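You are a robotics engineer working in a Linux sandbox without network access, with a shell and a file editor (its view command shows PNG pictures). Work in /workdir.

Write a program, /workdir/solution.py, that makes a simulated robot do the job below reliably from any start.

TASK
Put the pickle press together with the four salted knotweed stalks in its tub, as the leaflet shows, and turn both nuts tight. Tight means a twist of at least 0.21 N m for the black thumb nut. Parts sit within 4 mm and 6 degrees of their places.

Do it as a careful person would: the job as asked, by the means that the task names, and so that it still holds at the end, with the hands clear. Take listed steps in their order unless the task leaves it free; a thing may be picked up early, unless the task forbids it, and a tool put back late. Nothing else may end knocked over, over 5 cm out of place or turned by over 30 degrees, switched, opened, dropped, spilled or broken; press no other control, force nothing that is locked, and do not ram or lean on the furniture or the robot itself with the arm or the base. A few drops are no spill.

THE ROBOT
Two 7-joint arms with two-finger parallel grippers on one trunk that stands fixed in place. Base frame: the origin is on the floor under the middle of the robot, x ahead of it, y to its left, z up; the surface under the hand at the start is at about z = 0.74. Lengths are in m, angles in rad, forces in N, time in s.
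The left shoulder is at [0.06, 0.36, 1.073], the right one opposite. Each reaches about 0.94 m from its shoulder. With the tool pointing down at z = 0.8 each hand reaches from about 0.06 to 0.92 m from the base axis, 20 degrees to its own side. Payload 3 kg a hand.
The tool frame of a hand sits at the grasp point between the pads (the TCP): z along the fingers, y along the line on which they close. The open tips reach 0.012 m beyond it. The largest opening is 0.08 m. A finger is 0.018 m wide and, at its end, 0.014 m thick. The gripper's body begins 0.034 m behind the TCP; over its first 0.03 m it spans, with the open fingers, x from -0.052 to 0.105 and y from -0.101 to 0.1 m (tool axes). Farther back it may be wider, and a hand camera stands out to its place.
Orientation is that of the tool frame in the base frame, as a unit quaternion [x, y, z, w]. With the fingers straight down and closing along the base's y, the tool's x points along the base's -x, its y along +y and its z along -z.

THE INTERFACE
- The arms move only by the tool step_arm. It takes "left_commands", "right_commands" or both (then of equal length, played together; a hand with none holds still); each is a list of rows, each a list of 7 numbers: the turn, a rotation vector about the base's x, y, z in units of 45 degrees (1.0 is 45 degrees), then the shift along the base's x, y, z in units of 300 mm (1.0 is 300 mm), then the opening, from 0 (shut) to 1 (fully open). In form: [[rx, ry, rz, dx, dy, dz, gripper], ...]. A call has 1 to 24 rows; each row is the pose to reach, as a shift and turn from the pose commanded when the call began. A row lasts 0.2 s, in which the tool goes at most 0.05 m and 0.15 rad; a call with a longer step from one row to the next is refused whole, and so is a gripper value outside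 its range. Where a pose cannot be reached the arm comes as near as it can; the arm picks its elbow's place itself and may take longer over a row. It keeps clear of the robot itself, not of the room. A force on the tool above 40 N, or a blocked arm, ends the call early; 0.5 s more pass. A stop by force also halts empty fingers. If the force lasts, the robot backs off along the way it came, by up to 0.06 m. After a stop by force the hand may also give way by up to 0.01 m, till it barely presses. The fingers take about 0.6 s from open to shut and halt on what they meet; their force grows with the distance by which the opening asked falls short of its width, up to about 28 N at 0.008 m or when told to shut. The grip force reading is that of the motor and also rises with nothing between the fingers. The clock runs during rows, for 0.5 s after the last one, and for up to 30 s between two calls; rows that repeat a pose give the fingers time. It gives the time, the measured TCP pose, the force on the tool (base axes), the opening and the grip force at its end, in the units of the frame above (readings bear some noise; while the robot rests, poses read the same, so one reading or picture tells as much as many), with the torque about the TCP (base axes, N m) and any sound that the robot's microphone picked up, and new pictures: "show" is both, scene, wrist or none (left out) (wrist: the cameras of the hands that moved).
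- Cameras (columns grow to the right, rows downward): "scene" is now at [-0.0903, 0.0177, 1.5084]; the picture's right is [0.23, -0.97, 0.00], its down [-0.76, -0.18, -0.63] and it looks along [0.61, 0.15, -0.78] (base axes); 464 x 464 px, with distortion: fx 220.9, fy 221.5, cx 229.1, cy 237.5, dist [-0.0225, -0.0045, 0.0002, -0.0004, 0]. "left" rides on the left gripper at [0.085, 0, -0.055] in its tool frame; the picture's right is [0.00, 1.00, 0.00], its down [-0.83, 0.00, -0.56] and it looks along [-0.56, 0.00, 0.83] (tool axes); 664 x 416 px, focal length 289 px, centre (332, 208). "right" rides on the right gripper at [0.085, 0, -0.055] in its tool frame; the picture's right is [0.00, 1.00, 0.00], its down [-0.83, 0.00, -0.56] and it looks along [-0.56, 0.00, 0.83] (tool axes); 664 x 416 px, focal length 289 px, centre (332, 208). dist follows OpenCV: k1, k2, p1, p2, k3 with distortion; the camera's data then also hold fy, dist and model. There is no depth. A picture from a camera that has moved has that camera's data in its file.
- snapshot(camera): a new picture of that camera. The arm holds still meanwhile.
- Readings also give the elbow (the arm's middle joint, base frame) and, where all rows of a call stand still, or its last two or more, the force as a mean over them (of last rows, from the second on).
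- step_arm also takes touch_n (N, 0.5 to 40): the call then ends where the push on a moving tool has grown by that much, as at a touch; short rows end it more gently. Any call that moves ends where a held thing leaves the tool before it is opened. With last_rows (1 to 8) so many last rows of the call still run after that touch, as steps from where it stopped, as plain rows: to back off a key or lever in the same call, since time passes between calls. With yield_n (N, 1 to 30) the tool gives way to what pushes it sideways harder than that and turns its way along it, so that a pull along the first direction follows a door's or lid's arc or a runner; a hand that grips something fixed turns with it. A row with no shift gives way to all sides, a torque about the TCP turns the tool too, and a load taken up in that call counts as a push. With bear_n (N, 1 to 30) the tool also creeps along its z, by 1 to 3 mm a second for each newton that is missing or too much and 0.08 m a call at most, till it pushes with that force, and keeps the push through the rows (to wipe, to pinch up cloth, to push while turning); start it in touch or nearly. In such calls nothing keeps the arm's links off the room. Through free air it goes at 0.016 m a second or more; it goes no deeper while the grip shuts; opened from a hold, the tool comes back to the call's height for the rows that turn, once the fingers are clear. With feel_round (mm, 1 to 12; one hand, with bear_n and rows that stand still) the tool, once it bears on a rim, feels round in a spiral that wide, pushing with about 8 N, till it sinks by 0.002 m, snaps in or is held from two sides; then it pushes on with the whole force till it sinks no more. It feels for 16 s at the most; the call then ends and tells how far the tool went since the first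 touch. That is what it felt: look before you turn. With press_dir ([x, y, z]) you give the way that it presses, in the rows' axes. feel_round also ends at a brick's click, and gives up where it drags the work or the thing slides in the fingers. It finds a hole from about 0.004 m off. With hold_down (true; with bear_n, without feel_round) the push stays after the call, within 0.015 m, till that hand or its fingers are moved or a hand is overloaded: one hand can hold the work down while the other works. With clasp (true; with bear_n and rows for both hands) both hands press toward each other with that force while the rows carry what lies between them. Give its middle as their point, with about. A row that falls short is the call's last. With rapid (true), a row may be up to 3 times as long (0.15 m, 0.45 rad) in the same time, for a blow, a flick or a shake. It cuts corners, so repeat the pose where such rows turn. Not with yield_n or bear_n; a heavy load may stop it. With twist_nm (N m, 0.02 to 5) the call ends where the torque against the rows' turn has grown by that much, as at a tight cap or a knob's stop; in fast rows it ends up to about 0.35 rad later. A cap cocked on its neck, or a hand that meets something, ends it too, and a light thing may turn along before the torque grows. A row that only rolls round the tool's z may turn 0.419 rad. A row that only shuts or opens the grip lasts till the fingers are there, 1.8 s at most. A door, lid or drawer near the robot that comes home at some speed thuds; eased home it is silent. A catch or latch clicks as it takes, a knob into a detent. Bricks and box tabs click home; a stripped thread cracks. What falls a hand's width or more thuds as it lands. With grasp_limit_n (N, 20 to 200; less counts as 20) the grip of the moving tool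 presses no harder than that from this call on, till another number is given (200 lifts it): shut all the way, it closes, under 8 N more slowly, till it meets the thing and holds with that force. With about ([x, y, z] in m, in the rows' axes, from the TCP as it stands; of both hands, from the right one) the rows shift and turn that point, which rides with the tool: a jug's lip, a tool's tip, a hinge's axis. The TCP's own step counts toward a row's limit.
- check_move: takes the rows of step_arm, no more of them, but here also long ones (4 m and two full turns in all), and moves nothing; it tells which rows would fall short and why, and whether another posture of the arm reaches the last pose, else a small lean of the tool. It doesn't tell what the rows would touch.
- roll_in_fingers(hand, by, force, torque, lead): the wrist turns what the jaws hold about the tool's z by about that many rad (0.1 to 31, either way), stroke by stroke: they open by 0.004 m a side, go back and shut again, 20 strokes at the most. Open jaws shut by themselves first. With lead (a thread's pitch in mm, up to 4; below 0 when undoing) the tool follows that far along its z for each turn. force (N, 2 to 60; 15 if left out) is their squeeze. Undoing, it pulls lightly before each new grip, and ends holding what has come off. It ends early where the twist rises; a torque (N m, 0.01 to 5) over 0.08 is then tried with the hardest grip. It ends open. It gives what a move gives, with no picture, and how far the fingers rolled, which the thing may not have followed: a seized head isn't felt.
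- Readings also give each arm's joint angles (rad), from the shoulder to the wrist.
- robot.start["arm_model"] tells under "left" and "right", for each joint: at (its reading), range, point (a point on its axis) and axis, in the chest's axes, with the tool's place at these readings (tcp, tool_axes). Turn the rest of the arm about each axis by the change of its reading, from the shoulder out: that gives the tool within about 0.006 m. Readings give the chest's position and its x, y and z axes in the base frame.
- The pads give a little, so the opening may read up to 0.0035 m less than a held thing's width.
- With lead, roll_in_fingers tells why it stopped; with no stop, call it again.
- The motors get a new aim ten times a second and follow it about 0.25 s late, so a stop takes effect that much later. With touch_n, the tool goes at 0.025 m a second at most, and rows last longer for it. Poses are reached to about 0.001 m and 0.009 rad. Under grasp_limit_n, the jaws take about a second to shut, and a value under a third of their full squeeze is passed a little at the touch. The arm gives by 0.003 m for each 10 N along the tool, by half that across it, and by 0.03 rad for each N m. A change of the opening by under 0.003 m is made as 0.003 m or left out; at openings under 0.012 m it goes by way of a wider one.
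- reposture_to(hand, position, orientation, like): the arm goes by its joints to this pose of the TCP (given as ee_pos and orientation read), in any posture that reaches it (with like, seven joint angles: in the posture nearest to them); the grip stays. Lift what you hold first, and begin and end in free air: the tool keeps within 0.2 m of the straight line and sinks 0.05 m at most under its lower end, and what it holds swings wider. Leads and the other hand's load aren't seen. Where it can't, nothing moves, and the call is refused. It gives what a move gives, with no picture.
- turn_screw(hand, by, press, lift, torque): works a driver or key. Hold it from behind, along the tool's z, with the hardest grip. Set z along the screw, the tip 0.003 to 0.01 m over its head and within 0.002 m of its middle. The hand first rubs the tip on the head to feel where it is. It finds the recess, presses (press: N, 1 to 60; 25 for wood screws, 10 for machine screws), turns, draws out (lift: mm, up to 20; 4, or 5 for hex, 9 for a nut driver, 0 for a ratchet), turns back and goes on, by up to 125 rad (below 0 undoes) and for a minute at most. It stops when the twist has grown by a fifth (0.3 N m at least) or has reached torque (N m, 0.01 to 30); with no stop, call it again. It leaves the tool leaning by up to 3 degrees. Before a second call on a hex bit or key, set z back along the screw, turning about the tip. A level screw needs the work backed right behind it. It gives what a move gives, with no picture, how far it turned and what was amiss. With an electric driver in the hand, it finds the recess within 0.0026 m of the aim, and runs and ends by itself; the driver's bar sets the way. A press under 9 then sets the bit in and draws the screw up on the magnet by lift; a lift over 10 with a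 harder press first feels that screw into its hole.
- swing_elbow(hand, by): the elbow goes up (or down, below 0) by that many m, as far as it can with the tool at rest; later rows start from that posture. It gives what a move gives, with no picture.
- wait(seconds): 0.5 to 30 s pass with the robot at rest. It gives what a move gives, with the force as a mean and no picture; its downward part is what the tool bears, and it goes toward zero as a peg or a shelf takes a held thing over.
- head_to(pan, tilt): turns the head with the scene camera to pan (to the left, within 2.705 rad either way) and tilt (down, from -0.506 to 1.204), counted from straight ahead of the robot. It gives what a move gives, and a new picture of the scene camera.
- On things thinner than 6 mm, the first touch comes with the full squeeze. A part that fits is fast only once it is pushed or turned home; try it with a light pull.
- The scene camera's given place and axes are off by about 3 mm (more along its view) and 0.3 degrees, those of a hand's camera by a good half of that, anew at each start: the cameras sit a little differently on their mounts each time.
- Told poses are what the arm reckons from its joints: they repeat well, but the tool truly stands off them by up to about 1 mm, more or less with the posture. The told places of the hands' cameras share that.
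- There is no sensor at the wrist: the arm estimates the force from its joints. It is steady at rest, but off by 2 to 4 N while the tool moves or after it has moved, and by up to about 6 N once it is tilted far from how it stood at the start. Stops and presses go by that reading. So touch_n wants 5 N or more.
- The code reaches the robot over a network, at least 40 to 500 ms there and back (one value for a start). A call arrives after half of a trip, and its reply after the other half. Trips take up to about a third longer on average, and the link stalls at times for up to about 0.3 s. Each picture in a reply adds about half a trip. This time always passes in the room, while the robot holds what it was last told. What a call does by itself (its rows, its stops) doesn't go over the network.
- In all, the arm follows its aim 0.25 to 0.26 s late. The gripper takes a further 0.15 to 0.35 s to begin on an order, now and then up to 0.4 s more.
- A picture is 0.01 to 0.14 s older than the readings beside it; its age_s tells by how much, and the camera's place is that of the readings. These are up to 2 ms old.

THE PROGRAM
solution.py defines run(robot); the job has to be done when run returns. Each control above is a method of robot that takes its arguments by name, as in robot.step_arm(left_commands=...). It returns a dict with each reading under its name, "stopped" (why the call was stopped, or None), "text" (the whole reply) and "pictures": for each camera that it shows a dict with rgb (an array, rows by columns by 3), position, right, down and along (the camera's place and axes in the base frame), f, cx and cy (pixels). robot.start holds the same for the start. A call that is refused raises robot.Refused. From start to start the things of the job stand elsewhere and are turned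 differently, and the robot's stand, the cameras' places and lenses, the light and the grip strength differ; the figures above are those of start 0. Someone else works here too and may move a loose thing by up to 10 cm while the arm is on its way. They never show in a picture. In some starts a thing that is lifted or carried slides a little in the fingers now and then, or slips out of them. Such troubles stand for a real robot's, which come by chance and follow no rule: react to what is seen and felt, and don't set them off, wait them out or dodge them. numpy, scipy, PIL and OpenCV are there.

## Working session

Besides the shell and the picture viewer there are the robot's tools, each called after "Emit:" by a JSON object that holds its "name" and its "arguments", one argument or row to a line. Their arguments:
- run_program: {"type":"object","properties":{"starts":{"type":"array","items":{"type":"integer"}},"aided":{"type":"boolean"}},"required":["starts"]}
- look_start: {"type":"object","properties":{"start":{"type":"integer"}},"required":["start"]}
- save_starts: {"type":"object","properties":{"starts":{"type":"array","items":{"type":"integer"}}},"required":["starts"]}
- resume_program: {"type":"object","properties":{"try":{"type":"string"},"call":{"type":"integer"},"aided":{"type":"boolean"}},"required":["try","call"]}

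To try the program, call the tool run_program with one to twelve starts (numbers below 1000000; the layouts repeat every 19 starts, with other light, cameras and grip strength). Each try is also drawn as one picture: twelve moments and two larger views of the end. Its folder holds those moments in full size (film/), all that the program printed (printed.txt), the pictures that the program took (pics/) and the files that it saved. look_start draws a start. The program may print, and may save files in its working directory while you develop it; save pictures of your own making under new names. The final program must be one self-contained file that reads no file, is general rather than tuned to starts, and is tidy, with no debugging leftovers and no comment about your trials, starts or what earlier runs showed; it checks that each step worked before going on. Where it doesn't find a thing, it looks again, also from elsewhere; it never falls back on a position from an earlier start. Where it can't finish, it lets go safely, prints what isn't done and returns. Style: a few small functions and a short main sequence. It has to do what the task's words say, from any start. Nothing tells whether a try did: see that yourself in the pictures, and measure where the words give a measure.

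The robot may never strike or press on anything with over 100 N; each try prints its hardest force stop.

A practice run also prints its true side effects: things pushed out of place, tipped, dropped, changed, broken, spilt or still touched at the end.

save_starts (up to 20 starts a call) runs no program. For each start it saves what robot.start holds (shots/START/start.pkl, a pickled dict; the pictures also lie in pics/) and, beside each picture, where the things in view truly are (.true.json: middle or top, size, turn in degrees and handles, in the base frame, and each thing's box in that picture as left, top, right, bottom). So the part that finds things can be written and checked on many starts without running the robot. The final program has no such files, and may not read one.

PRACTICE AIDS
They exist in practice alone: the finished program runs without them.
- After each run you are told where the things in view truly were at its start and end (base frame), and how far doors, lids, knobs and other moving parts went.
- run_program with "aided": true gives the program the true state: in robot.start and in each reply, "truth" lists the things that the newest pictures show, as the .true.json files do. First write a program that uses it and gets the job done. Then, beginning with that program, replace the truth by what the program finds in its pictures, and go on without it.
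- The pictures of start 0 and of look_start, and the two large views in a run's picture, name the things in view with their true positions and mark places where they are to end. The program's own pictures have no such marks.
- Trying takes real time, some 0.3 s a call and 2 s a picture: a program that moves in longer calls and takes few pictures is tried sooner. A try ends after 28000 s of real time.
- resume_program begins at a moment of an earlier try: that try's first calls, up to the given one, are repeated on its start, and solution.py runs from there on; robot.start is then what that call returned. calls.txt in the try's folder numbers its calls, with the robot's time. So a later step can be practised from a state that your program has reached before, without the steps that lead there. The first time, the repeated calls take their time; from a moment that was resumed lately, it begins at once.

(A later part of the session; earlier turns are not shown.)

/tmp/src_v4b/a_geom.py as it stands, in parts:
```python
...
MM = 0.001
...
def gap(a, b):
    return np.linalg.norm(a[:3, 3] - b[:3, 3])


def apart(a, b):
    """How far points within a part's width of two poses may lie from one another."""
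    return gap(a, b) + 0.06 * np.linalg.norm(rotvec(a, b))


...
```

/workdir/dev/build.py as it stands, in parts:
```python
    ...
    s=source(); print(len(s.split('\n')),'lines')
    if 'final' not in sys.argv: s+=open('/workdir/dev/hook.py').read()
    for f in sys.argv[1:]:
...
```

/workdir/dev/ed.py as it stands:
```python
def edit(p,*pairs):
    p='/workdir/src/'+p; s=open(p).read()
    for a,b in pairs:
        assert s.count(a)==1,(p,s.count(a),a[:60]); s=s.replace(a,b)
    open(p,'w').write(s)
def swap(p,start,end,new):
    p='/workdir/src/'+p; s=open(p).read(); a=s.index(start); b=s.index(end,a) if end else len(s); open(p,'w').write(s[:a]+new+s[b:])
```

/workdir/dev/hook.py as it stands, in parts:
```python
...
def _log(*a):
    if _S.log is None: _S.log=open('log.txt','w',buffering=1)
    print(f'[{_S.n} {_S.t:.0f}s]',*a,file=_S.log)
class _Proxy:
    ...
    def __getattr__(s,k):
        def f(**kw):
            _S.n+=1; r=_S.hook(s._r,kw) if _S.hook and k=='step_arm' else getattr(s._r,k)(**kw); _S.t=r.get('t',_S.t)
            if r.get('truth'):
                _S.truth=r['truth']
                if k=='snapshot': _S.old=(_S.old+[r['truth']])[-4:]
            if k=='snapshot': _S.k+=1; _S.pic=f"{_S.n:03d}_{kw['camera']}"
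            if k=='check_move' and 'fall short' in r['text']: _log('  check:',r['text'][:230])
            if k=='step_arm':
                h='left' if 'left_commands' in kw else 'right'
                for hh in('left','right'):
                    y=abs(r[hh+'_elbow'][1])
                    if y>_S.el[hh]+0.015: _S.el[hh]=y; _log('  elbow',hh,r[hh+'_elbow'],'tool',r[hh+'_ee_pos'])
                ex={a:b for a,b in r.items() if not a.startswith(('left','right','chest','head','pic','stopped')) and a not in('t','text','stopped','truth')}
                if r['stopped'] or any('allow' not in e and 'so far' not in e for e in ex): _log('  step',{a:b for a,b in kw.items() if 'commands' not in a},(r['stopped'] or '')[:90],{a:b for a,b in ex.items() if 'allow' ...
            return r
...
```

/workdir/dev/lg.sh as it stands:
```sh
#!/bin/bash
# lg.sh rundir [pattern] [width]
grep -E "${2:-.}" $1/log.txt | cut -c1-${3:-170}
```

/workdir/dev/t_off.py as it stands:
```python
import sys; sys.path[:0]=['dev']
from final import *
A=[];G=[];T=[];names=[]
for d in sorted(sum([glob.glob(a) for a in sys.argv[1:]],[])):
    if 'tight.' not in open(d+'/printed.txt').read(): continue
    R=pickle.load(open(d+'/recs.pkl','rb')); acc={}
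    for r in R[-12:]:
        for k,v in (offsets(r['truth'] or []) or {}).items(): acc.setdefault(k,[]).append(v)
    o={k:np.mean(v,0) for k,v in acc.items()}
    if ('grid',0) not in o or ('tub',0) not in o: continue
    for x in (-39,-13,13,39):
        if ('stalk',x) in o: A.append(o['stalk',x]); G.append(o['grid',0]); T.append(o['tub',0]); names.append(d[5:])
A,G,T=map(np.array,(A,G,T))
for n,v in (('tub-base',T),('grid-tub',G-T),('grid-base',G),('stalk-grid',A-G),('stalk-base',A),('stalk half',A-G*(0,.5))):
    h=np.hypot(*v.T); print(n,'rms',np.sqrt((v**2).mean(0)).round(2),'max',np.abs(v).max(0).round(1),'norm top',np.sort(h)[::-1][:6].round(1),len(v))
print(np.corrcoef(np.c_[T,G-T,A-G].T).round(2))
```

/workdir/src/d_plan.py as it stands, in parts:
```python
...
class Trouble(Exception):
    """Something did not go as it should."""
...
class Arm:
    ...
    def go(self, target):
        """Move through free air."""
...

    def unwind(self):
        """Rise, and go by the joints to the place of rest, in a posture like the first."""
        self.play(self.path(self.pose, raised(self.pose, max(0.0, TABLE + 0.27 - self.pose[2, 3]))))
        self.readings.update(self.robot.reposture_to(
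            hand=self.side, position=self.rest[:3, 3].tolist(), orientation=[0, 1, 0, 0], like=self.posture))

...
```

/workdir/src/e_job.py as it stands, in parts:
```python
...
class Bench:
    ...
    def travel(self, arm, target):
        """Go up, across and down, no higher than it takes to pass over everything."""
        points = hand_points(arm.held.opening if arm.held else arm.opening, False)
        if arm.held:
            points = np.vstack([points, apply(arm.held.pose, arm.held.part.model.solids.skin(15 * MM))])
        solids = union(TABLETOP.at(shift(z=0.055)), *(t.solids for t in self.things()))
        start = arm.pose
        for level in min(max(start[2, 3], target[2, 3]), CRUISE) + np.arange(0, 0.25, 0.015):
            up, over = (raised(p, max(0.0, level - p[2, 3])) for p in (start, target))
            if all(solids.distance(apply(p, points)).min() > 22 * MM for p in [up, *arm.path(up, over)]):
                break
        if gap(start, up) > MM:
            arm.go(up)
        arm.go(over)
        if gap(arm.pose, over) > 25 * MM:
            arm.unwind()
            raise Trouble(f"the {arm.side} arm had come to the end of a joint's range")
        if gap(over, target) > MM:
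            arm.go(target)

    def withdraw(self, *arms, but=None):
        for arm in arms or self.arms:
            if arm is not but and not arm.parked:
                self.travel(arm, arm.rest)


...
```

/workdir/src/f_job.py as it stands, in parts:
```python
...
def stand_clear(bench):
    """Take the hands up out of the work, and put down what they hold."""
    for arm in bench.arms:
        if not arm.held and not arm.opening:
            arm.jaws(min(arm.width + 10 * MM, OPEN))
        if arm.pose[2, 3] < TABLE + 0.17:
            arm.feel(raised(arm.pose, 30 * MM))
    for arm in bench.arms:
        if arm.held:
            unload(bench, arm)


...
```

Emit:
{"name": "run_program", "arguments": {
  "starts": [49],
  "aided": true
}}

```text
start 49: the program ran to its end; ended at 677 s after 286 calls; force stops 0; side effects: none; picture: runs/033_start49/film.png
truly, at the start (base frame, m): press base middle [0.557, -0.009, 0.798], turned 178.0 degrees; pickle tub middle [0.649, 0.394, 0.771], turned -114.0 degrees; drain grid middle [0.466, 0.373, 0.758], turned 22.0 degrees; pressing plate middle [0.474, 0.169, 0.767], turned -115.0 degrees; salted knotweed stalk middle [0.576, 0.234, 0.757], turned -87.0 degrees; salted knotweed stalk middle [0.604, 0.235, 0.757], turned -87.0 degrees; salted knotweed stalk middle [0.681, 0.254, 0.757], turned -134.0 degrees; salted knotweed stalk middle [0.677, 0.136, 0.753], turned 71.0 degrees; press bar middle [0.533, -0.235, 0.757], turned 3.0 degrees; bamboo sleeve middle [0.647, -0.165, 0.78], turned 170.0 degrees; bamboo sleeve middle [0.565, -0.168, 0.78], turned -87.0 degrees; black thumb nut middle [0.515, -0.176, 0.757], turned -91.0 degrees; black thumb nut middle [0.464, -0.172, 0.757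], turned 40.0 degrees; fittings board middle [0.531, -0.2, 0.753], turned -87.0 degrees; pickling board middle [0.559, 0.308, 0.749], turned -87.0 degrees; pickle press leaflet middle [0.842, 0.011, 0.873], turned -95.0 degrees
truly, at the end (base frame, m): press base middle [0.557, -0.009, 0.798], turned 178.0 degrees; pickle tub middle [0.649, 0.394, 0.771], turned -114.0 degrees; drain grid middle [0.466, 0.373, 0.758], turned 22.0 degrees; pressing plate middle [0.474, 0.169, 0.767], turned -115.0 degrees; salted knotweed stalk middle [0.576, 0.234, 0.757], turned -87.0 degrees; salted knotweed stalk middle [0.604, 0.235, 0.757], turned -87.0 degrees; salted knotweed stalk middle [0.681, 0.254, 0.757], turned -134.0 degrees; salted knotweed stalk middle [0.677, 0.136, 0.753], turned 71.0 degrees; press bar middle [0.533, -0.235, 0.757], turned 3.0 degrees; bamboo sleeve middle [0.647, -0.165, 0.78], turned 170.0 degrees; bamboo sleeve middle [0.565, -0.168, 0.78], turned -87.0 degrees; black thumb nut middle [0.515, -0.176, 0.757], turned -91.0 degrees; black thumb nut middle [0.464, -0.172, 0.757], turned 40.0 degrees; fittings board middle [0.531, -0.2, 0.753], turned -87.0 degrees; pickling board middle [0.559, 0.308, 0.749], turned -87.0 degrees
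```

```bash
cd /workdir && cat runs/033_start49/log.txt
```

```text
     0.225 -10 100 -0.11(-0.6, 0.8) -0.04(-0.4, 0.3)  0.06( 1.1, 0.1)  0.05( 0.8, 0.1) -0.14(-0.7, 0.8)
     0.225 -10 125 -0.14(-0.7, 0.8) -0.06(-0.5, 0.3)  0.05( 0.9, 0.0)  0.04( 0.7, 0.1) -0.10(-0.5, 0.7)
     0.225 -10 145 -0.15(-0.7, 0.8) -0.07(-0.6, 0.3) -0.10(-1.3, 0.2) -0.09(-1.1, 0.2) -0.15(-0.7, 0.8)
     0.225 12 145 -0.13(-0.6, 0.8) -0.05(-0.5, 0.3)  0.02( 0.4,-0.0)  0.01( 0.3, 0.1) -0.03(-0.2, 0.7)
     0.225 35 -170  0.09( 0.5, 0.7)  0.03( 0.3, 0.3)  0.19( 1.5, 0.5)  0.17( 1.4, 0.5)  0.20( 0.9, 1.0)
TUCK 0.225 35 -170  0.09( 0.5, 0.7) T 0.08  0.03( 0.3, 0.3)  0.20( 1.5, 0.5)  0.18( 1.4, 0.5) T 0.07  0.16( 0.7, 0.8)
     0.225 35 -150  0.08( 0.4, 0.7)  0.03( 0.3, 0.3) -0.01(-0.4,-0.0) -0.01(-0.2, 0.1)  0.01( 0.1, 0.7)
     0.245 -10 100 -0.10(-0.5, 0.7) -0.02(-0.2, 0.3)  0.07( 1.0, 0.1)  0.06( 0.8, 0.2) -0.13(-0.6, 0.8)
     0.245 -10 125 -0.12(-0.6, 0.8) -0.03(-0.3, 0.3)  0.06( 0.9, 0.1)  0.05( 0.6, 0.1) -0.10(-0.5, 0.7)
     0.245 -10 145 -0.14(-0.7, 0.8) -0.05(-0.4, 0.3)  0.02( 0.5, 0.0)  0.02( 0.3, 0.1) -0.03(-0.2, 0.7)
     0.245 12 145 -0.11(-0.6, 0.7) -0.03(-0.2, 0.3)  0.03( 0.5, 0.0)  0.02( 0.3, 0.1) -0.04(-0.2, 0.7)
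     0.245 35 -170  0.09( 0.4, 0.7)  0.02( 0.2, 0.3)  0.18( 1.4, 0.5)  0.17( 1.3, 0.5)  0.20( 0.9, 0.9)
TUCK 0.245 35 -170  0.09( 0.4, 0.7) T 0.06  0.01( 0.1, 0.3)  0.20( 1.4, 0.5)  0.18( 1.4, 0.5) T 0.09  0.15( 0.7, 0.8)
     0.245 35 -150  0.07( 0.4, 0.7)  0.01( 0.1, 0.3) -0.02(-0.4, 0.0) -0.01(-0.2, 0.1)  0.02( 0.1, 0.6)
     0.255 -10 100 -0.10(-0.5, 0.7) -0.01(-0.1, 0.3)  0.07( 0.9, 0.1)  0.06( 0.7, 0.2) -0.12(-0.6, 0.7)
     0.255 -10 125 -0.12(-0.6, 0.7) -0.02(-0.2, 0.3)  0.06( 0.9, 0.1)  0.05( 0.7, 0.1) -0.10(-0.5, 0.7)
     0.255 -10 145 -0.13(-0.6, 0.8) -0.03(-0.3, 0.3)  0.02( 0.5, 0.0)  0.02( 0.2, 0.1) -0.03(-0.1, 0.6)
     0.255 12 145 -0.11(-0.5, 0.7) -0.01(-0.1, 0.3)  0.03( 0.4, 0.0)  0.02( 0.3, 0.1) -0.03(-0.2, 0.6)
     0.255 35 -170  0.08( 0.4, 0.7)  0.02( 0.2, 0.3)  0.18( 1.4, 0.5)  0.17( 1.3, 0.5)  0.19( 0.9, 0.9)
TUCK 0.255 35 -170  0.08( 0.4, 0.7) T 0.06  0.02( 0.2, 0.3)  0.19( 1.4, 0.5)  0.18( 1.3, 0.5) T 0.08  0.15( 0.7, 0.8)
     0.255 35 -150  0.07( 0.4, 0.7)  0.01( 0.1, 0.3) -0.02(-0.3, 0.0) -0.01(-0.2, 0.1)  0.01( 0.1, 0.6)
     0.27 -10 100 -0.09(-0.4, 0.7)  0.00( 0.1, 0.3)  0.07( 0.9, 0.1)  0.06( 0.7, 0.2) -0.11(-0.5, 0.7)
     0.27 -10 125 -0.11(-0.5, 0.7)  0.01( 0.1, 0.3)  0.07( 0.9, 0.2)  0.06( 0.7, 0.2) -0.10(-0.5, 0.7)
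     0.27 -10 145 -0.12(-0.6, 0.7)  0.01( 0.1, 0.3)  0.03( 0.5, 0.1)  0.02( 0.3, 0.1) -0.03(-0.2, 0.6)
     0.27 12 145 -0.10(-0.5, 0.7)  0.00( 0.1, 0.3)  0.03( 0.5, 0.1)  0.02( 0.3, 0.1) -0.03(-0.2, 0.6)
     0.27 35 -170  0.07( 0.4, 0.7)  0.20( 1.2, 0.7)  0.21( 1.5, 0.6)  0.21( 1.4, 0.6)  0.21( 0.9, 1.0)
TUCK 0.27 35 -170  0.07( 0.4, 0.7) T 0.04  0.02( 0.1, 0.3)  0.10( 1.1, 0.2)  0.09( 0.9, 0.3) T 0.07  0.13( 0.6, 0.8)
     0.27 35 -150  0.06( 0.3, 0.7) -0.00(-0.0, 0.3) -0.02(-0.3, 0.1) -0.01(-0.1, 0.1)  0.02( 0.1, 0.6)
     0.285 -10 100 -0.08(-0.4, 0.7)  0.02( 0.2, 0.3)  0.07( 0.8, 0.2)  0.06( 0.7, 0.2) -0.09(-0.5, 0.7)
     0.285 -10 125 -0.09(-0.5, 0.7)  0.03( 0.2, 0.3)  0.07( 0.8, 0.2)  0.06( 0.6, 0.2) -0.08(-0.4, 0.7)
     0.285 -10 145 -0.11(-0.5, 0.7)  0.03( 0.3, 0.3)  0.03( 0.4, 0.1)  0.02( 0.3, 0.1) -0.03(-0.2, 0.6)
     0.285 12 145 -0.08(-0.4, 0.7)  0.02( 0.2, 0.3)  0.03( 0.4, 0.1)  0.02( 0.3, 0.2) -0.02(-0.1, 0.6)
     0.285 35 -170  0.06( 0.3, 0.7)  0.04( 0.4, 0.3)  0.11( 1.1, 0.3)  0.10( 0.9, 0.3)  0.14( 0.7, 0.8)
     0.285 35 -150  0.06( 0.3, 0.7) -0.01(-0.1, 0.3) -0.03(-0.4, 0.1) -0.01(-0.1, 0.2)  0.02( 0.1, 0.6)
```

```bash
cd /workdir && python3 - <<'EOF'
exec(open('dev/ed.py').read())
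edit('d_plan.py',('''    def unwind(self):''','''    def tuck(self):
        """Raise an elbow that has swung far out, where it might meet a wall."""
        if self.sign * (self.readings[self.side + "_elbow"][1] - self.shoulder[1]) > 0.14:
            self.readings.update(self.robot.swing_elbow(hand=self.side, by=0.3))

    def unwind(self):'''))
swap('e_job.py','''        if gap(start, up) > MM:''','''    def withdraw(''','''        for station in (up, over, target):
            if apart(arm.pose, station) > 2 * MM:
                arm.tuck()
                arm.go(station)
            if station is over and gap(arm.pose, over) > 25 * MM:
                arm.unwind()
                raise Trouble(f"the {arm.side} arm had come to the end of a joint's range")

''')
edit('f_job.py',('''    for arm in bench.arms:
        if not arm.held and not arm.opening:''','''    for arm in bench.arms:
        arm.tuck()
        if not arm.held and not arm.opening:'''))
EOF
python3 - <<'EOF'
p='/workdir/dev/hook.py'; s=open(p).read()
s=s.replace("            if k=='step_arm':\n","            if k in('swing_elbow','reposture_to'): _log('  TUCK',k,kw.get('hand'),r[kw['hand']+'_elbow'])\n            if k=='step_arm':\n")
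open(p,'w').write(s)
EOF
python3 dev/build.py
```

```text
1673 lines
```

Emit:
{"name": "run_program", "arguments": {
  "starts": [51,70,56,57,62,63,64,65,66,68,69,71],
  "aided": true
}}

```text
start 51: the program ran to its end; ended at 866 s after 567 calls; force stops 0; side effects: none; picture: runs/034_start51/film.png
truly, at the start (base frame, m): press base middle [0.391, -0.057, 0.798], turned -95.0 degrees; pickle tub middle [0.607, 0.34, 0.762], turned 118.0 degrees; drain grid middle [0.303, 0.345, 0.758], turned -66.0 degrees; pressing plate middle [0.298, 0.181, 0.767], turned -167.0 degrees; salted knotweed stalk middle [0.398, 0.16, 0.757], turned -90.0 degrees; salted knotweed stalk middle [0.426, 0.16, 0.757], turned -90.0 degrees; salted knotweed stalk middle [0.454, 0.16, 0.757], turned -90.0 degrees; salted knotweed stalk middle [0.552, 0.182, 0.748], turned -109.0 degrees; press bar middle [0.385, -0.295, 0.757], turned 0.0 degrees; bamboo sleeve middle [0.497, -0.112, 0.771], turned -61.0 degrees; bamboo sleeve middle [0.42, -0.23, 0.78], turned -90.0 degrees; black thumb nut middle [0.354, -0.211, 0.757], turned 135.0 degrees; black thumb nut middle [0.265, -0.135, 0.748], turned -173.0 degrees; pickling board middle [0.385, 0.235, 0.749], turned -90.0 degrees; pickle press leaflet middle [0.718, -0.074, 0.873], turned -97.0 degrees; fittings board middle [0.385, -0.26, 0.753], turned -90.0 degrees
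truly, at the end (base frame, m): press base middle [0.392, -0.057, 0.798], turned -98.0 degrees; pickle tub middle [0.392, -0.058, 0.782], turned 82.0 degrees; drain grid middle [0.392, -0.059, 0.773], turned 82.0 degrees; pressing plate middle [0.391, -0.059, 0.803], turned -98.0 degrees; salted knotweed stalk middle [0.387, -0.097, 0.776], turned 172.0 degrees; press bar middle [0.391, -0.057, 0.829], turned 82.0 degrees; bamboo sleeve middle [0.38, -0.14, 0.791], turned -74.0 degrees; bamboo sleeve middle [0.403, 0.025, 0.791], turned -122.0 degrees; black thumb nut middle [0.403, 0.025, 0.846], turned 135.0 degrees; black thumb nut middle [0.38, -0.14, 0.846], turned 141.0 degrees; fittings board middle [0.385, -0.26, 0.753], turned -90.0 degrees
Taking stock again: the tub is not where it was.
Taking stock again: the tub slipped out of the fingers.
The press is put together and both nuts are tight.

start 70: the program ran to its end; ended at 693 s after 531 calls; force stops 0; side effects: none; picture: runs/034_start70/film.png
truly, at the start (base frame, m): press base middle [0.391, -0.057, 0.798], turned -95.0 degrees; pickle tub middle [0.607, 0.34, 0.762], turned 118.0 degrees; drain grid middle [0.303, 0.345, 0.758], turned -66.0 degrees; pressing plate middle [0.298, 0.181, 0.767], turned -167.0 degrees; salted knotweed stalk middle [0.398, 0.16, 0.757], turned -90.0 degrees; salted knotweed stalk middle [0.426, 0.16, 0.757], turned -90.0 degrees; salted knotweed stalk middle [0.454, 0.16, 0.757], turned -90.0 degrees; salted knotweed stalk middle [0.552, 0.182, 0.748], turned -109.0 degrees; press bar middle [0.385, -0.295, 0.757], turned 0.0 degrees; bamboo sleeve middle [0.497, -0.112, 0.771], turned -61.0 degrees; bamboo sleeve middle [0.42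, -0.23, 0.78], turned -90.0 degrees; black thumb nut middle [0.354, -0.211, 0.757], turned 135.0 degrees; black thumb nut middle [0.265, -0.135, 0.748], turned -173.0 degrees; fittings board middle [0.385, -0.26, 0.753], turned -90.0 degrees; pickling board middle [0.385, 0.235, 0.749], turned -90.0 degrees; pickle press leaflet middle [0.718, -0.074, 0.873], turned -97.0 degrees
truly, at the end (base frame, m): press base middle [0.393, -0.059, 0.798], turned -98.0 degrees; pickle tub middle [0.392, -0.06, 0.782], turned 83.0 degrees; drain grid middle [0.391, -0.061, 0.773], turned 83.0 degrees; pressing plate middle [0.392, -0.06, 0.803], turned -97.0 degrees; salted knotweed stalk middle [0.386, -0.1, 0.776], turned -7.0 degrees; press bar middle [0.393, -0.059, 0.829], turned 82.0 degrees; bamboo sleeve middle [0.403, 0.022, 0.791], turned -75.0 degrees; bamboo sleeve middle [0.381, -0.142, 0.791], turned -98.0 degrees; black thumb nut middle [0.382, -0.142, 0.846], turned 77.0 degrees; black thumb nut middle [0.404, 0.023, 0.846], turned 141.0 degrees; fittings board middle [0.385, -0.26, 0.753], turned -90.0 degrees
Taking stock again: the bar slipped out of the fingers.
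The press is put together and both nuts are tight.

start 56: the program ran to its end; ended at 854 s after 667 calls; force stops 0; side effects: none; picture: runs/034_start56/film.png
truly, at the start (base frame, m): press base middle [0.535, -0.055, 0.798], turned -92.0 degrees; pickle tub middle [0.691, 0.316, 0.769], turned 155.0 degrees; drain grid middle [0.475, 0.398, 0.757], turned 172.0 degrees; pressing plate middle [0.454, 0.175, 0.767], turned 12.0 degrees; salted knotweed stalk middle [0.549, 0.164, 0.757], turned -91.0 degrees; salted knotweed stalk middle [0.577, 0.164, 0.757], turned -91.0 degrees; salted knotweed stalk middle [0.717, 0.169, 0.749], turned -75.0 degrees; salted knotweed stalk middle [0.688, 0.122, 0.749], turned -91.0 degrees; press bar middle [0.541, -0.286, 0.757], turned 3.0 degrees; bamboo sleeve middle [0.651, -0.118, 0.771], turned -68.0 degrees; bamboo sleeve middle [0.573, -0.219, 0.78], turned -87.0 degrees; black thumb nut middle [0.494, -0.22, 0.757], turned 78.0 degrees; black thumb nut middle [0.422, -0.019, 0.748], turned 155.0 degrees; fittings board middle [0.539, -0.251, 0.753], turned -87.0 degrees; pickling board middle [0.537, 0.239, 0.749], turned -91.0 degrees; pickle press leaflet middle [0.839, -0.057, 0.873], turned -91.0 degrees
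truly, at the end (base frame, m): press base middle [0.534, -0.055, 0.798], turned -93.0 degrees; pickle tub middle [0.534, -0.056, 0.782], turned 87.0 degrees; drain grid middle [0.534, -0.055, 0.773], turned -93.0 degrees; pressing plate middle [0.534, -0.056, 0.803], turned -93.0 degrees; salted knotweed stalk middle [0.531, -0.094, 0.776], turned 177.0 degrees; press bar middle [0.535, -0.056, 0.829], turned 87.0 degrees; bamboo sleeve middle [0.538, 0.027, 0.791], turned -69.0 degrees; bamboo sleeve middle [0.53, -0.138, 0.791], turned -87.0 degrees; black thumb nut middle [0.53, -0.138, 0.846], turned 23.0 degrees; black thumb nut middle [0.538, 0.028, 0.846], turned -156.0 degrees; fittings board middle [0.539, -0.251, 0.753], turned -87.0 degrees
Taking stock again: the tub does not seem to sit in its place.
Taking stock again: the tub slipped out of the fingers.
Taking stock again: the tub slipped out of the fingers.
Taking stock again: the stalk does not seem to sit in its place.
The press is put together and both nuts are tight.

start 57: the program ran to its end; ended at 653 s after 530 calls; force stops 0; side effects: none; picture: runs/034_start57/film.png
truly, at the start (base frame, m): press base middle [0.461, -0.004, 0.798], turned -5.0 degrees; pickle tub middle [0.489, 0.353, 0.771], turned -88.0 degrees; drain grid middle [0.359, 0.35, 0.758], turned -88.0 degrees; pressing plate middle [0.346, 0.179, 0.767], turned 163.0 degrees; salted knotweed stalk middle [0.442, 0.202, 0.757], turned -88.0 degrees; salted knotweed stalk middle [0.47, 0.203, 0.757], turned -88.0 degrees; salted knotweed stalk middle [0.537, 0.135, 0.757], turned -147.0 degrees; salted knotweed stalk middle [0.6, 0.258, 0.748], turned 93.0 degrees; press bar middle [0.465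, -0.259, 0.757], turned -5.0 degrees; bamboo sleeve middle [0.511, -0.113, 0.75], turned 10.0 degrees; bamboo sleeve middle [0.456, -0.171, 0.78], turned -70.0 degrees; black thumb nut middle [0.405, -0.18, 0.757], turned 90.0 degrees; black thumb nut middle [0.291, -0.043, 0.748], turned -18.0 degrees; pickle press leaflet middle [0.721, -0.014, 0.873], turned -86.0 degrees; fittings board middle [0.435, -0.21, 0.753], turned -90.0 degrees; pickling board middle [0.427, 0.277, 0.749], turned -88.0 degrees
truly, at the end (base frame, m): press base middle [0.46, -0.002, 0.798], turned -6.0 degrees; pickle tub middle [0.46, -0.002, 0.782], turned -7.0 degrees; drain grid middle [0.461, -0.003, 0.773], turned 173.0 degrees; pressing plate middle [0.46, -0.002, 0.803], turned 173.0 degrees; salted knotweed stalk middle [0.449, 0.0, 0.776], turned -97.0 degrees; salted knotweed stalk middle [0.499, -0.006, 0.776], turned -97.0 degrees; salted knotweed stalk middle [0.475, -0.004, 0.776], turned 83.0 degrees; press bar middle [0.46, -0.002, 0.829], turned -6.0 degrees; bamboo sleeve middle [0.378, 0.007, 0.791], turned 77.0 degrees; bamboo sleeve middle [0.543, -0.011, 0.791], turned -47.0 degrees; black thumb nut middle [0.543, -0.011, 0.846], turned 48.0 degrees; black thumb nut middle [0.378, 0.007, 0.846], turned -64.0 degrees; fittings board middle [0.435, -0.21, 0.753], turned -90.0 degrees; pickling board middle [0.427, 0.277, 0.749], turned -88.0 degrees
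The press is put together and both nuts are tight.

start 62: the program ran to its end; ended at 710 s after 504 calls; force stops 0; side effects: none; picture: runs/034_start62/film.png
truly, at the start (base frame, m): press base middle [0.4, -0.007, 0.798], turned -89.0 degrees; pickle tub middle [0.441, 0.379, 0.771], turned -90.0 degrees; drain grid middle [0.296, 0.473, 0.757], turned 109.0 degrees; pressing plate middle [0.285, 0.23, 0.767], turned 139.0 degrees; salted knotweed stalk middle [0.39, 0.229, 0.757], turned -90.0 degrees; salted knotweed stalk middle [0.482, 0.109, 0.748], turned 174.0 degrees; salted knotweed stalk middle [0.446, 0.229, 0.757], turned -90.0 degrees; salted knotweed stalk middle [0.555, 0.27, 0.748], turned -134.0 degrees; press bar middle [0.385, -0.245, 0.757], turned 0.0 degrees; bamboo sleeve middle [0.542, -0.069, 0.771], turned 26.0 degrees; bamboo sleeve middle [0.42, -0.18, 0.78], turned -90.0 degrees; black thumb nut middle [0.355, -0.18, 0.757], turned 90.0 degrees; black thumb nut middle [0.282, -0.072, 0.748], turned 100.0 degrees; pickle press leaflet middle [0.677, -0.043, 0.873], turned -90.0 degrees; pickling board middle [0.377, 0.304, 0.749], turned -90.0 degrees; fittings board middle [0.385, -0.21, 0.753], turned -90.0 degrees
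truly, at the end (base frame, m): press base middle [0.401, -0.008, 0.798], turned -91.0 degrees; pickle tub middle [0.401, -0.009, 0.782], turned -90.0 degrees; drain grid middle [0.401, -0.011, 0.773], turned -91.0 degrees; pressing plate middle [0.401, -0.008, 0.803], turned 90.0 degrees; press bar middle [0.402, -0.009, 0.829], turned 89.0 degrees; bamboo sleeve middle [0.399, -0.092, 0.791], turned 56.0 degrees; bamboo sleeve middle [0.402, 0.074, 0.791], turned -71.0 degrees; black thumb nut middle [0.4, -0.091, 0.846], turned 26.0 degrees; black thumb nut middle [0.402, 0.075, 0.846], turned 88.0 degrees; fittings board middle [0.385, -0.21, 0.753], turned -90.0 degrees; pickling board middle [0.377, 0.304, 0.749], turned -90.0 degrees
The press is put together and both nuts are tight.

start 63: the program ran to its end; ended at 926 s after 549 calls; force stops 0; side effects: none; picture: runs/034_start63/film.png
truly, at the start (base frame, m): press base middle [0.467, -0.035, 0.798], turned -13.0 degrees; pickle tub middle [0.549, 0.36, 0.771], turned -90.0 degrees; drain grid middle [0.394, 0.362, 0.758], turned -168.0 degrees; pressing plate middle [0.383, 0.236, 0.767], turned 3.0 degrees; salted knotweed stalk middle [0.64, 0.046, 0.748], turned -46.0 degrees; salted knotweed stalk middle [0.703, 0.378, 0.748], turned 135.0 degrees; salted knotweed stalk middle [0.507, 0.112, 0.754], turned -124.0 degrees; salted knotweed stalk middle [0.684, 0.197, 0.749], turned 64.0 degrees; press bar middle [0.485, -0.245, 0.757], turned 0.0 degrees; bamboo sleeve middle [0.536, -0.331, 0.771], turned -9.0 degrees; bamboo sleeve middle [0.501, -0.162, 0.78], turned -95.0 degrees; black thumb nut middle [0.455, -0.18, 0.757], turned 90.0 degrees; black thumb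 nut middle [0.355, 0.089, 0.748], turned -2.0 degrees; fittings board middle [0.485, -0.21, 0.753], turned -90.0 degrees; pickling board middle [0.485, 0.285, 0.749], turned -90.0 degrees; pickle press leaflet middle [0.808, 0.035, 0.873], turned -92.0 degrees
truly, at the end (base frame, m): press base middle [0.472, -0.033, 0.798], turned -16.0 degrees; pickle tub middle [0.471, -0.032, 0.782], turned -16.0 degrees; drain grid middle [0.471, -0.033, 0.773], turned 163.0 degrees; pressing plate middle [0.472, -0.033, 0.803], turned -17.0 degrees; salted knotweed stalk middle [0.435, -0.022, 0.776], turned 73.0 degrees; salted knotweed stalk middle [0.509, -0.044, 0.776], turned -107.0 degrees; salted knotweed stalk middle [0.459, -0.03, 0.776], turned 73.0 degrees; salted knotweed stalk middle [0.484, -0.037, 0.776], turned 73.0 degrees; press bar middle [0.472, -0.033, 0.829], turned -16.0 degrees; bamboo sleeve middle [0.392, -0.01, 0.791], turned 4.0 degrees; bamboo sleeve middle [0.551, -0.056, 0.791], turned -82.0 degrees; black thumb nut middle [0.551, -0.056, 0.846], turned 39.0 degrees; black thumb nut middle [0.392, -0.01, 0.846], turned -16.0 degrees; fittings board middle [0.485, -0.21, 0.753], turned -90.0 degrees; pickling board middle [0.485, 0.285, 0.749], turned -90.0 degrees
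The press is put together and both nuts are tight.

start 64: the program ran to its end; ended at 955 s after 522 calls; force stops 0; side effects: none; picture: runs/034_start64/film.png
truly, at the start (base frame, m): press base middle [0.439, -0.002, 0.798], turned -177.0 degrees; pickle tub middle [0.49, 0.355, 0.771], turned -90.0 degrees; drain grid middle [0.37, 0.371, 0.758], turned 91.0 degrees; pressing plate middle [0.343, 0.218, 0.767], turned 158.0 degrees; salted knotweed stalk middle [0.582, 0.249, 0.748], turned 96.0 degrees; salted knotweed stalk middle [0.466, 0.206, 0.757], turned -90.0 degrees; salted knotweed stalk middle [0.494, 0.205, 0.757], turned -90.0 degrees; salted knotweed stalk middle [0.594, 0.102, 0.748], turned -137.0 degrees; press bar middle [0.435, -0.245, 0.757], turned 0.0 degrees; bamboo sleeve middle [0.587, -0.303, 0.771], turned 41.0 degrees; bamboo sleeve middle [0.47, -0.18, 0.78], turned -90.0 degrees; black thumb nut middle [0.405, -0.18, 0.757], turned 90.0 degrees; black thumb nut middle [0.356, -0.112, 0.748], turned 64.0 degrees; pickling board middle [0.425, 0.281, 0.749], turned -90.0 degrees; fittings board middle [0.435, -0.21, 0.753], turned -90.0 degrees; pickle press leaflet middle [0.734, -0.003, 0.873], turned -85.0 degrees
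truly, at the end (base frame, m): press base middle [0.438, -0.003, 0.798], turned -179.0 degrees; pickle tub middle [0.438, -0.004, 0.782], turned 1.0 degrees; drain grid middle [0.437, -0.005, 0.773], turned 1.0 degrees; pressing plate middle [0.439, -0.003, 0.803], turned -180.0 degrees; salted knotweed stalk middle [0.451, -0.005, 0.776], turned 91.0 degrees; salted knotweed stalk middle [0.477, -0.004, 0.776], turned -89.0 degrees; salted knotweed stalk middle [0.398, -0.005, 0.776], turned -89.0 degrees; press bar middle [0.438, -0.002, 0.829], turned 1.0 degrees; bamboo sleeve middle [0.355, -0.004, 0.791], turned 69.0 degrees; bamboo sleeve middle [0.521, -0.001, 0.791], turned -98.0 degrees; black thumb nut middle [0.521, -0.002, 0.846], turned 56.0 degrees; black thumb nut middle [0.355, -0.004, 0.846], turned 10.0 degrees; fittings board middle [0.435, -0.21, 0.753], turned -90.0 degrees; pickling board middle [0.425, 0.281, 0.749], turned -90.0 degrees
Taking stock again: the plate slipped out of the fingers.
Taking stock again: the nut is not where it was.
The press is put together and both nuts are tight.

start 65: the program ran to its end; ended at 751 s after 548 calls; force stops 0; side effects: none; picture: runs/034_start65/film.png
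truly, at the start (base frame, m): press base middle [0.512, -0.003, 0.798], turned -88.0 degrees; pickle tub middle [0.646, 0.358, 0.768], turned -178.0 degrees; drain grid middle [0.375, 0.445, 0.758], turned 99.0 degrees; pressing plate middle [0.404, 0.279, 0.767], turned -90.0 degrees; salted knotweed stalk middle [0.504, 0.23, 0.757], turned -87.0 degrees; salted knotweed stalk middle [0.611, 0.17, 0.757], turned 0.0 degrees; salted knotweed stalk middle [0.56, 0.234, 0.757], turned -87.0 degrees; salted knotweed stalk middle [0.518, 0.381, 0.757], turned 166.0 degrees; press bar middle [0.522, -0.257, 0.757], turned 172.0 degrees; bamboo sleeve middle [0.644, -0.134, 0.771], turned -85.0 degrees; bamboo sleeve middle [0.516, -0.19, 0.78], turned -86.0 degrees; black thumb nut middle [0.451, -0.195, 0.757], turned 94.0 degrees; black thumb nut middle [0.372, -0.093, 0.748], turned 160.0 degrees; pickling board middle [0.486, 0.304, 0.749], turned -87.0 degrees; fittings board middle [0.483, -0.222, 0.753], turned -86.0 degrees; pickle press leaflet middle [0.817, -0.022, 0.873], turned -79.0 degrees
truly, at the end (base frame, m): press base middle [0.517, -0.007, 0.798], turned -88.0 degrees; pickle tub middle [0.517, -0.006, 0.782], turned 92.0 degrees; drain grid middle [0.518, -0.007, 0.773], turned 92.0 degrees; pressing plate middle [0.517, -0.006, 0.803], turned -88.0 degrees; salted knotweed stalk middle [0.52, -0.046, 0.776], turned 2.0 degrees; press bar middle [0.518, -0.006, 0.829], turned -88.0 degrees; bamboo sleeve middle [0.521, -0.089, 0.791], turned -86.0 degrees; bamboo sleeve middle [0.515, 0.076, 0.791], turned -80.0 degrees; black thumb nut middle [0.521, -0.09, 0.846], turned 29.0 degrees; black thumb nut middle [0.514, 0.076, 0.846], turned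 154.0 degrees; fittings board middle [0.483, -0.222, 0.753], turned -86.0 degrees; pickling board middle [0.486, 0.304, 0.749], turned -87.0 degrees
The press is put together and both nuts are tight.

start 66: the program ran to its end; ended at 713 s after 526 calls; force stops 0; side effects: none; picture: runs/034_start66/film.png
truly, at the start (base frame, m): press base middle [0.46, -0.005, 0.798], turned -90.0 degrees; pickle tub middle [0.499, 0.36, 0.771], turned -90.0 degrees; drain grid middle [0.347, 0.352, 0.758], turned -31.0 degrees; pressing plate middle [0.369, 0.21, 0.767], turned -90.0 degrees; salted knotweed stalk middle [0.612, 0.365, 0.748], turned 66.0 degrees; salted knotweed stalk middle [0.476, 0.21, 0.757], turned -90.0 degrees; salted knotweed stalk middle [0.63, 0.293, 0.749], turned -50.0 degrees; salted knotweed stalk middle [0.584, 0.055, 0.748], turned -29.0 degrees; press bar middle [0.427, -0.237, 0.757], turned -2.0 degrees; bamboo sleeve middle [0.595, -0.117, 0.771], turned 98.0 degrees; bamboo sleeve middle [0.462, -0.191, 0.78], turned -54.0 degrees; black thumb nut middle [0.399, -0.171, 0.757], turned 88.0 degrees; black thumb nut middle [0.341, 0.039, 0.748], turned -166.0 degrees; fittings board middle [0.428, -0.202, 0.753], turned -92.0 degrees; pickling board middle [0.435, 0.285, 0.749], turned -90.0 degrees; pickle press leaflet middle [0.742, -0.029, 0.873], turned -89.0 degrees
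truly, at the end (base frame, m): press base middle [0.46, -0.006, 0.798], turned -91.0 degrees; pickle tub middle [0.46, -0.005, 0.782], turned -91.0 degrees; drain grid middle [0.462, -0.005, 0.773], turned -91.0 degrees; pressing plate middle [0.461, -0.006, 0.803], turned -91.0 degrees; salted knotweed stalk middle [0.46, -0.044, 0.776], turned -1.0 degrees; press bar middle [0.461, -0.006, 0.829], turned 89.0 degrees; bamboo sleeve middle [0.462, 0.077, 0.791], turned 129.0 degrees; bamboo sleeve middle [0.458, -0.089, 0.791], turned -86.0 degrees; black thumb nut middle [0.459, -0.089, 0.846], turned 23.0 degrees; black thumb nut middle [0.462, 0.077, 0.846], turned -149.0 degrees; fittings board middle [0.428, -0.202, 0.753], turned -92.0 degrees; pickling board middle [0.435, 0.285, 0.749], turned -90.0 degrees
The press is put together and both nuts are tight.

start 68: the program ran to its end; ended at 614 s after 486 calls; force stops 0; side effects: none; picture: runs/034_start68/film.png
truly, at the start (base frame, m): press base middle [0.557, -0.009, 0.798], turned 178.0 degrees; pickle tub middle [0.649, 0.394, 0.771], turned -114.0 degrees; drain grid middle [0.466, 0.373, 0.758], turned 22.0 degrees; pressing plate middle [0.474, 0.169, 0.767], turned -115.0 degrees; salted knotweed stalk middle [0.576, 0.234, 0.757], turned -87.0 degrees; salted knotweed stalk middle [0.604, 0.235, 0.757], turned -87.0 degrees; salted knotweed stalk middle [0.681, 0.254, 0.757], turned -134.0 degrees; salted knotweed stalk middle [0.677, 0.136, 0.753], turned 71.0 degrees; press bar middle [0.533, -0.235, 0.757], turned 3.0 degrees; bamboo sleeve middle [0.647, -0.165, 0.78], turned 170.0 degrees; bamboo sleeve middle [0.565, -0.168, 0.78], turned -87.0 degrees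; black thumb nut middle [0.515, -0.176, 0.757], turned -91.0 degrees; black thumb nut middle [0.464, -0.172, 0.757], turned 40.0 degrees; pickling board middle [0.559, 0.308, 0.749], turned -87.0 degrees; fittings board middle [0.531, -0.2, 0.753], turned -87.0 degrees; pickle press leaflet middle [0.842, 0.011, 0.873], turned -95.0 degrees
truly, at the end (base frame, m): press base middle [0.556, -0.01, 0.798], turned 176.0 degrees; pickle tub middle [0.555, -0.009, 0.782], turned 176.0 degrees; drain grid middle [0.555, -0.01, 0.773], turned -4.0 degrees; pressing plate middle [0.555, -0.01, 0.803], turned -4.0 degrees; salted knotweed stalk middle [0.541, -0.01, 0.776], turned -94.0 degrees; salted knotweed stalk middle [0.515, -0.008, 0.776], turned -94.0 degrees; salted knotweed stalk middle [0.567, -0.011, 0.776], turned -94.0 degrees; salted knotweed stalk middle [0.593, -0.013, 0.776], turned 86.0 degrees; press bar middle [0.556, -0.011, 0.829], turned -4.0 degrees; bamboo sleeve middle [0.474, -0.005, 0.791], turned -178.0 degrees; bamboo sleeve middle [0.639, -0.016, 0.791], turned -88.0 degrees; black thumb nut middle [0.473, -0.005, 0.846], turned -134.0 degrees; black thumb nut middle [0.639, -0.016, 0.846], turned -2.0 degrees; fittings board middle [0.531, -0.2, 0.753], turned -87.0 degrees; pickling board middle [0.559, 0.308, 0.749], turned -87.0 degrees
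The press is put together and both nuts are tight.

start 69: the program ran to its end; ended at 775 s after 525 calls; force stops 0; side effects: none; picture: runs/034_start69/film.png
truly, at the start (base frame, m): press base middle [0.404, 0.002, 0.798], turned -89.0 degrees; pickle tub middle [0.471, 0.36, 0.771], turned 99.0 degrees; drain grid middle [0.319, 0.33, 0.758], turned -33.0 degrees; pressing plate middle [0.313, 0.201, 0.767], turned 0.0 degrees; salted knotweed stalk middle [0.398, 0.21, 0.757], turned -90.0 degrees; salted knotweed stalk middle [0.553, 0.092, 0.748], turned -92.0 degrees; salted knotweed stalk middle [0.454, 0.21, 0.757], turned -90.0 degrees; salted knotweed stalk middle [0.608, 0.203, 0.749], turned 72.0 degrees; press bar middle [0.381, -0.251, 0.757], turned 6.0 degrees; bamboo sleeve middle [0.491, -0.362, 0.771], turned 128.0 degrees; bamboo sleeve middle [0.409, -0.182, 0.78], turned -84.0 degrees; black thumb nut middle [0.333, -0.171, 0.757], turned -40.0 degrees; black thumb nut middle [0.273, -0.089, 0.748], turned -102.0 degrees; pickle press leaflet middle [0.715, -0.021, 0.873], turned -88.0 degrees; fittings board middle [0.377, -0.216, 0.753], turned -84.0 degrees; pickling board middle [0.385, 0.285, 0.749], turned -90.0 degrees
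truly, at the end (base frame, m): press base middle [0.404, 0.001, 0.798], turned -91.0 degrees; pickle tub middle [0.404, 0.003, 0.782], turned 89.0 degrees; drain grid middle [0.405, 0.004, 0.773], turned -91.0 degrees; pressing plate middle [0.404, 0.001, 0.803], turned -91.0 degrees; press bar middle [0.405, 0.002, 0.829], turned 89.0 degrees; bamboo sleeve middle [0.403, -0.081, 0.791], turned 125.0 degrees; bamboo sleeve middle [0.406, 0.084, 0.791], turned -52.0 degrees; black thumb nut middle [0.406, 0.084, 0.846], turned -96.0 degrees; black thumb nut middle [0.403, -0.082, 0.846], turned -155.0 degrees; fittings board middle [0.377, -0.216, 0.753], turned -84.0 degrees; pickling board middle [0.385, 0.285, 0.749], turned -90.0 degrees
Taking stock again: the fingers missed the nut.
The press is put together and both nuts are tight.

start 71: the program ran to its end; ended at 793 s after 622 calls; force stops 0; side effects: none; picture: runs/034_start71/film.png
truly, at the start (base frame, m): press base middle [0.546, -0.102, 0.798], turned -98.0 degrees; pickle tub middle [0.783, 0.281, 0.762], turned 132.0 degrees; drain grid middle [0.51, 0.328, 0.758], turned 114.0 degrees; pressing plate middle [0.452, 0.12, 0.767], turned -33.0 degrees; salted knotweed stalk middle [0.548, 0.11, 0.757], turned -90.0 degrees; salted knotweed stalk middle [0.576, 0.11, 0.757], turned -90.0 degrees; salted knotweed stalk middle [0.717, 0.102, 0.749], turned -125.0 degrees; salted knotweed stalk middle [0.673, -0.018, 0.748], turned -46.0 degrees; press bar middle [0.539, -0.357, 0.757], turned 7.0 degrees; bamboo sleeve middle [0.693, -0.277, 0.75], turned -83.0 degrees; bamboo sleeve middle [0.567, -0.288, 0.78], turned -83.0 degrees; black thumb nut middle [0.502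, -0.295, 0.757], turned 97.0 degrees; black thumb nut middle [0.409, -0.035, 0.748], turned 10.0 degrees; pickling board middle [0.535, 0.185, 0.749], turned -90.0 degrees; fittings board middle [0.535, -0.322, 0.753], turned -83.0 degrees; pickle press leaflet middle [0.826, -0.108, 0.873], turned -89.0 degrees
truly, at the end (base frame, m): press base middle [0.544, -0.101, 0.798], turned -100.0 degrees; pickle tub middle [0.544, -0.1, 0.782], turned 80.0 degrees; drain grid middle [0.544, -0.1, 0.773], turned -100.0 degrees; pressing plate middle [0.544, -0.101, 0.803], turned -100.0 degrees; salted knotweed stalk middle [0.537, -0.139, 0.776], turned -10.0 degrees; press bar middle [0.544, -0.102, 0.829], turned 80.0 degrees; bamboo sleeve middle [0.558, -0.019, 0.791], turned -123.0 degrees; bamboo sleeve middle [0.53, -0.183, 0.791], turned -63.0 degrees; black thumb nut middle [0.53, -0.183, 0.846], turned 16.0 degrees; black thumb nut middle [0.558, -0.019, 0.846], turned 19.0 degrees; fittings board middle [0.535, -0.322, 0.753], turned -83.0 degrees
Taking stock again: no sleeve can be taken.
The press is put together and both nuts are tight.
```

```bash
cd /workdir; for r in runs/034_*; do echo "== $r"; dev/lg.sh $r 'TROUBLE|SHORT|restanced|elbow|TUCK|SET DOWN|fallen|insert False|limit|leant' 170 | head -20; done; python3 dev/t_off.py 'runs/034_*' | head -6
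```

```text
== runs/034_start51
[13 28s] TROUBLE the tub is not where it was
[34 66s] TROUBLE the tub slipped out of the fingers
[288 436s]   elbow right [0.1032, -0.5029, 1.363] tool [0.3547, -0.2106, 0.9027]
[289 438s]   TUCK swing_elbow right [0.073, -0.4372, 1.3899]
== runs/034_start56
[36 49s] TROUBLE the tub does not seem to sit in its place
[56 84s] TROUBLE the tub slipped out of the fingers
[78 125s] TROUBLE the tub slipped out of the fingers
[170 244s] TROUBLE the stalk does not seem to sit in its place
[326 424s]  insert False d[ -2.6  -0.  102.2] r[ 0.1 -0.   0.1]
== runs/034_start57
[208 237s] SET DOWN [0.437 0.149 0.779]
== runs/034_start62
== runs/034_start63
== runs/034_start64
[160 277s] TROUBLE the plate slipped out of the fingers
[269 471s] TROUBLE the nut is not where it was
== runs/034_start65
[32 44s]  insert False d[ 3.1 -2.7 18.1] r[ 1.5  0.7 -0.2]
== runs/034_start66
== runs/034_start68
== runs/034_start69
[260 355s] TROUBLE the fingers missed the nut
== runs/034_start70
[243 296s] TROUBLE the bar slipped out of the fingers
== runs/034_start71
[208 232s]  restanced sleeve err[-1.2 -0.7  0.4] yaw-83
[222 257s]  restanced sleeve err[-0.6 -0.6  0.4] yaw-83
[236 282s]  restanced sleeve err[-1.9 -1.   0.4] yaw-83
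[256 315s] SET DOWN [ 0.52  -0.475  0.75 ]
[286 356s] SET DOWN [0.495 0.149 0.78 ]
[305 381s] TROUBLE no sleeve can be taken
[314 403s]   elbow right [-0.0491, -0.5362, 1.3263] tool [0.41, -0.4206, 1.0507]
[339 433s]   TUCK swing_elbow right [-0.0478, -0.3809, 1.3811]
tub-base rms [0.88 0.58] max [1.4 1.2] norm top [1.8 1.8 1.8 1.8 1.3 1.3] 48
grid-tub rms [0.95 1.  ] max [1.7 2. ] norm top [2.  2.  2.  2.  1.9 1.9] 48
grid-base rms [1.32 1.05] max [2.3 1.8] norm top [2.5 2.5 2.5 2.5 2.4 2.4] 48
stalk-grid rms [0.71 0.82] max [1.4 1.9] norm top [2.  1.9 1.9 1.8 1.7 1.6] 48
stalk-base rms [1.43 1.01] max [3.  2.4] norm top [3.  3.  2.8 2.7 2.7 2.7] 48
stalk half rms [1.43 0.75] max [3.  1.9] norm top [3.1 3.1 2.7 2.6 2.5 2.3] 48
```

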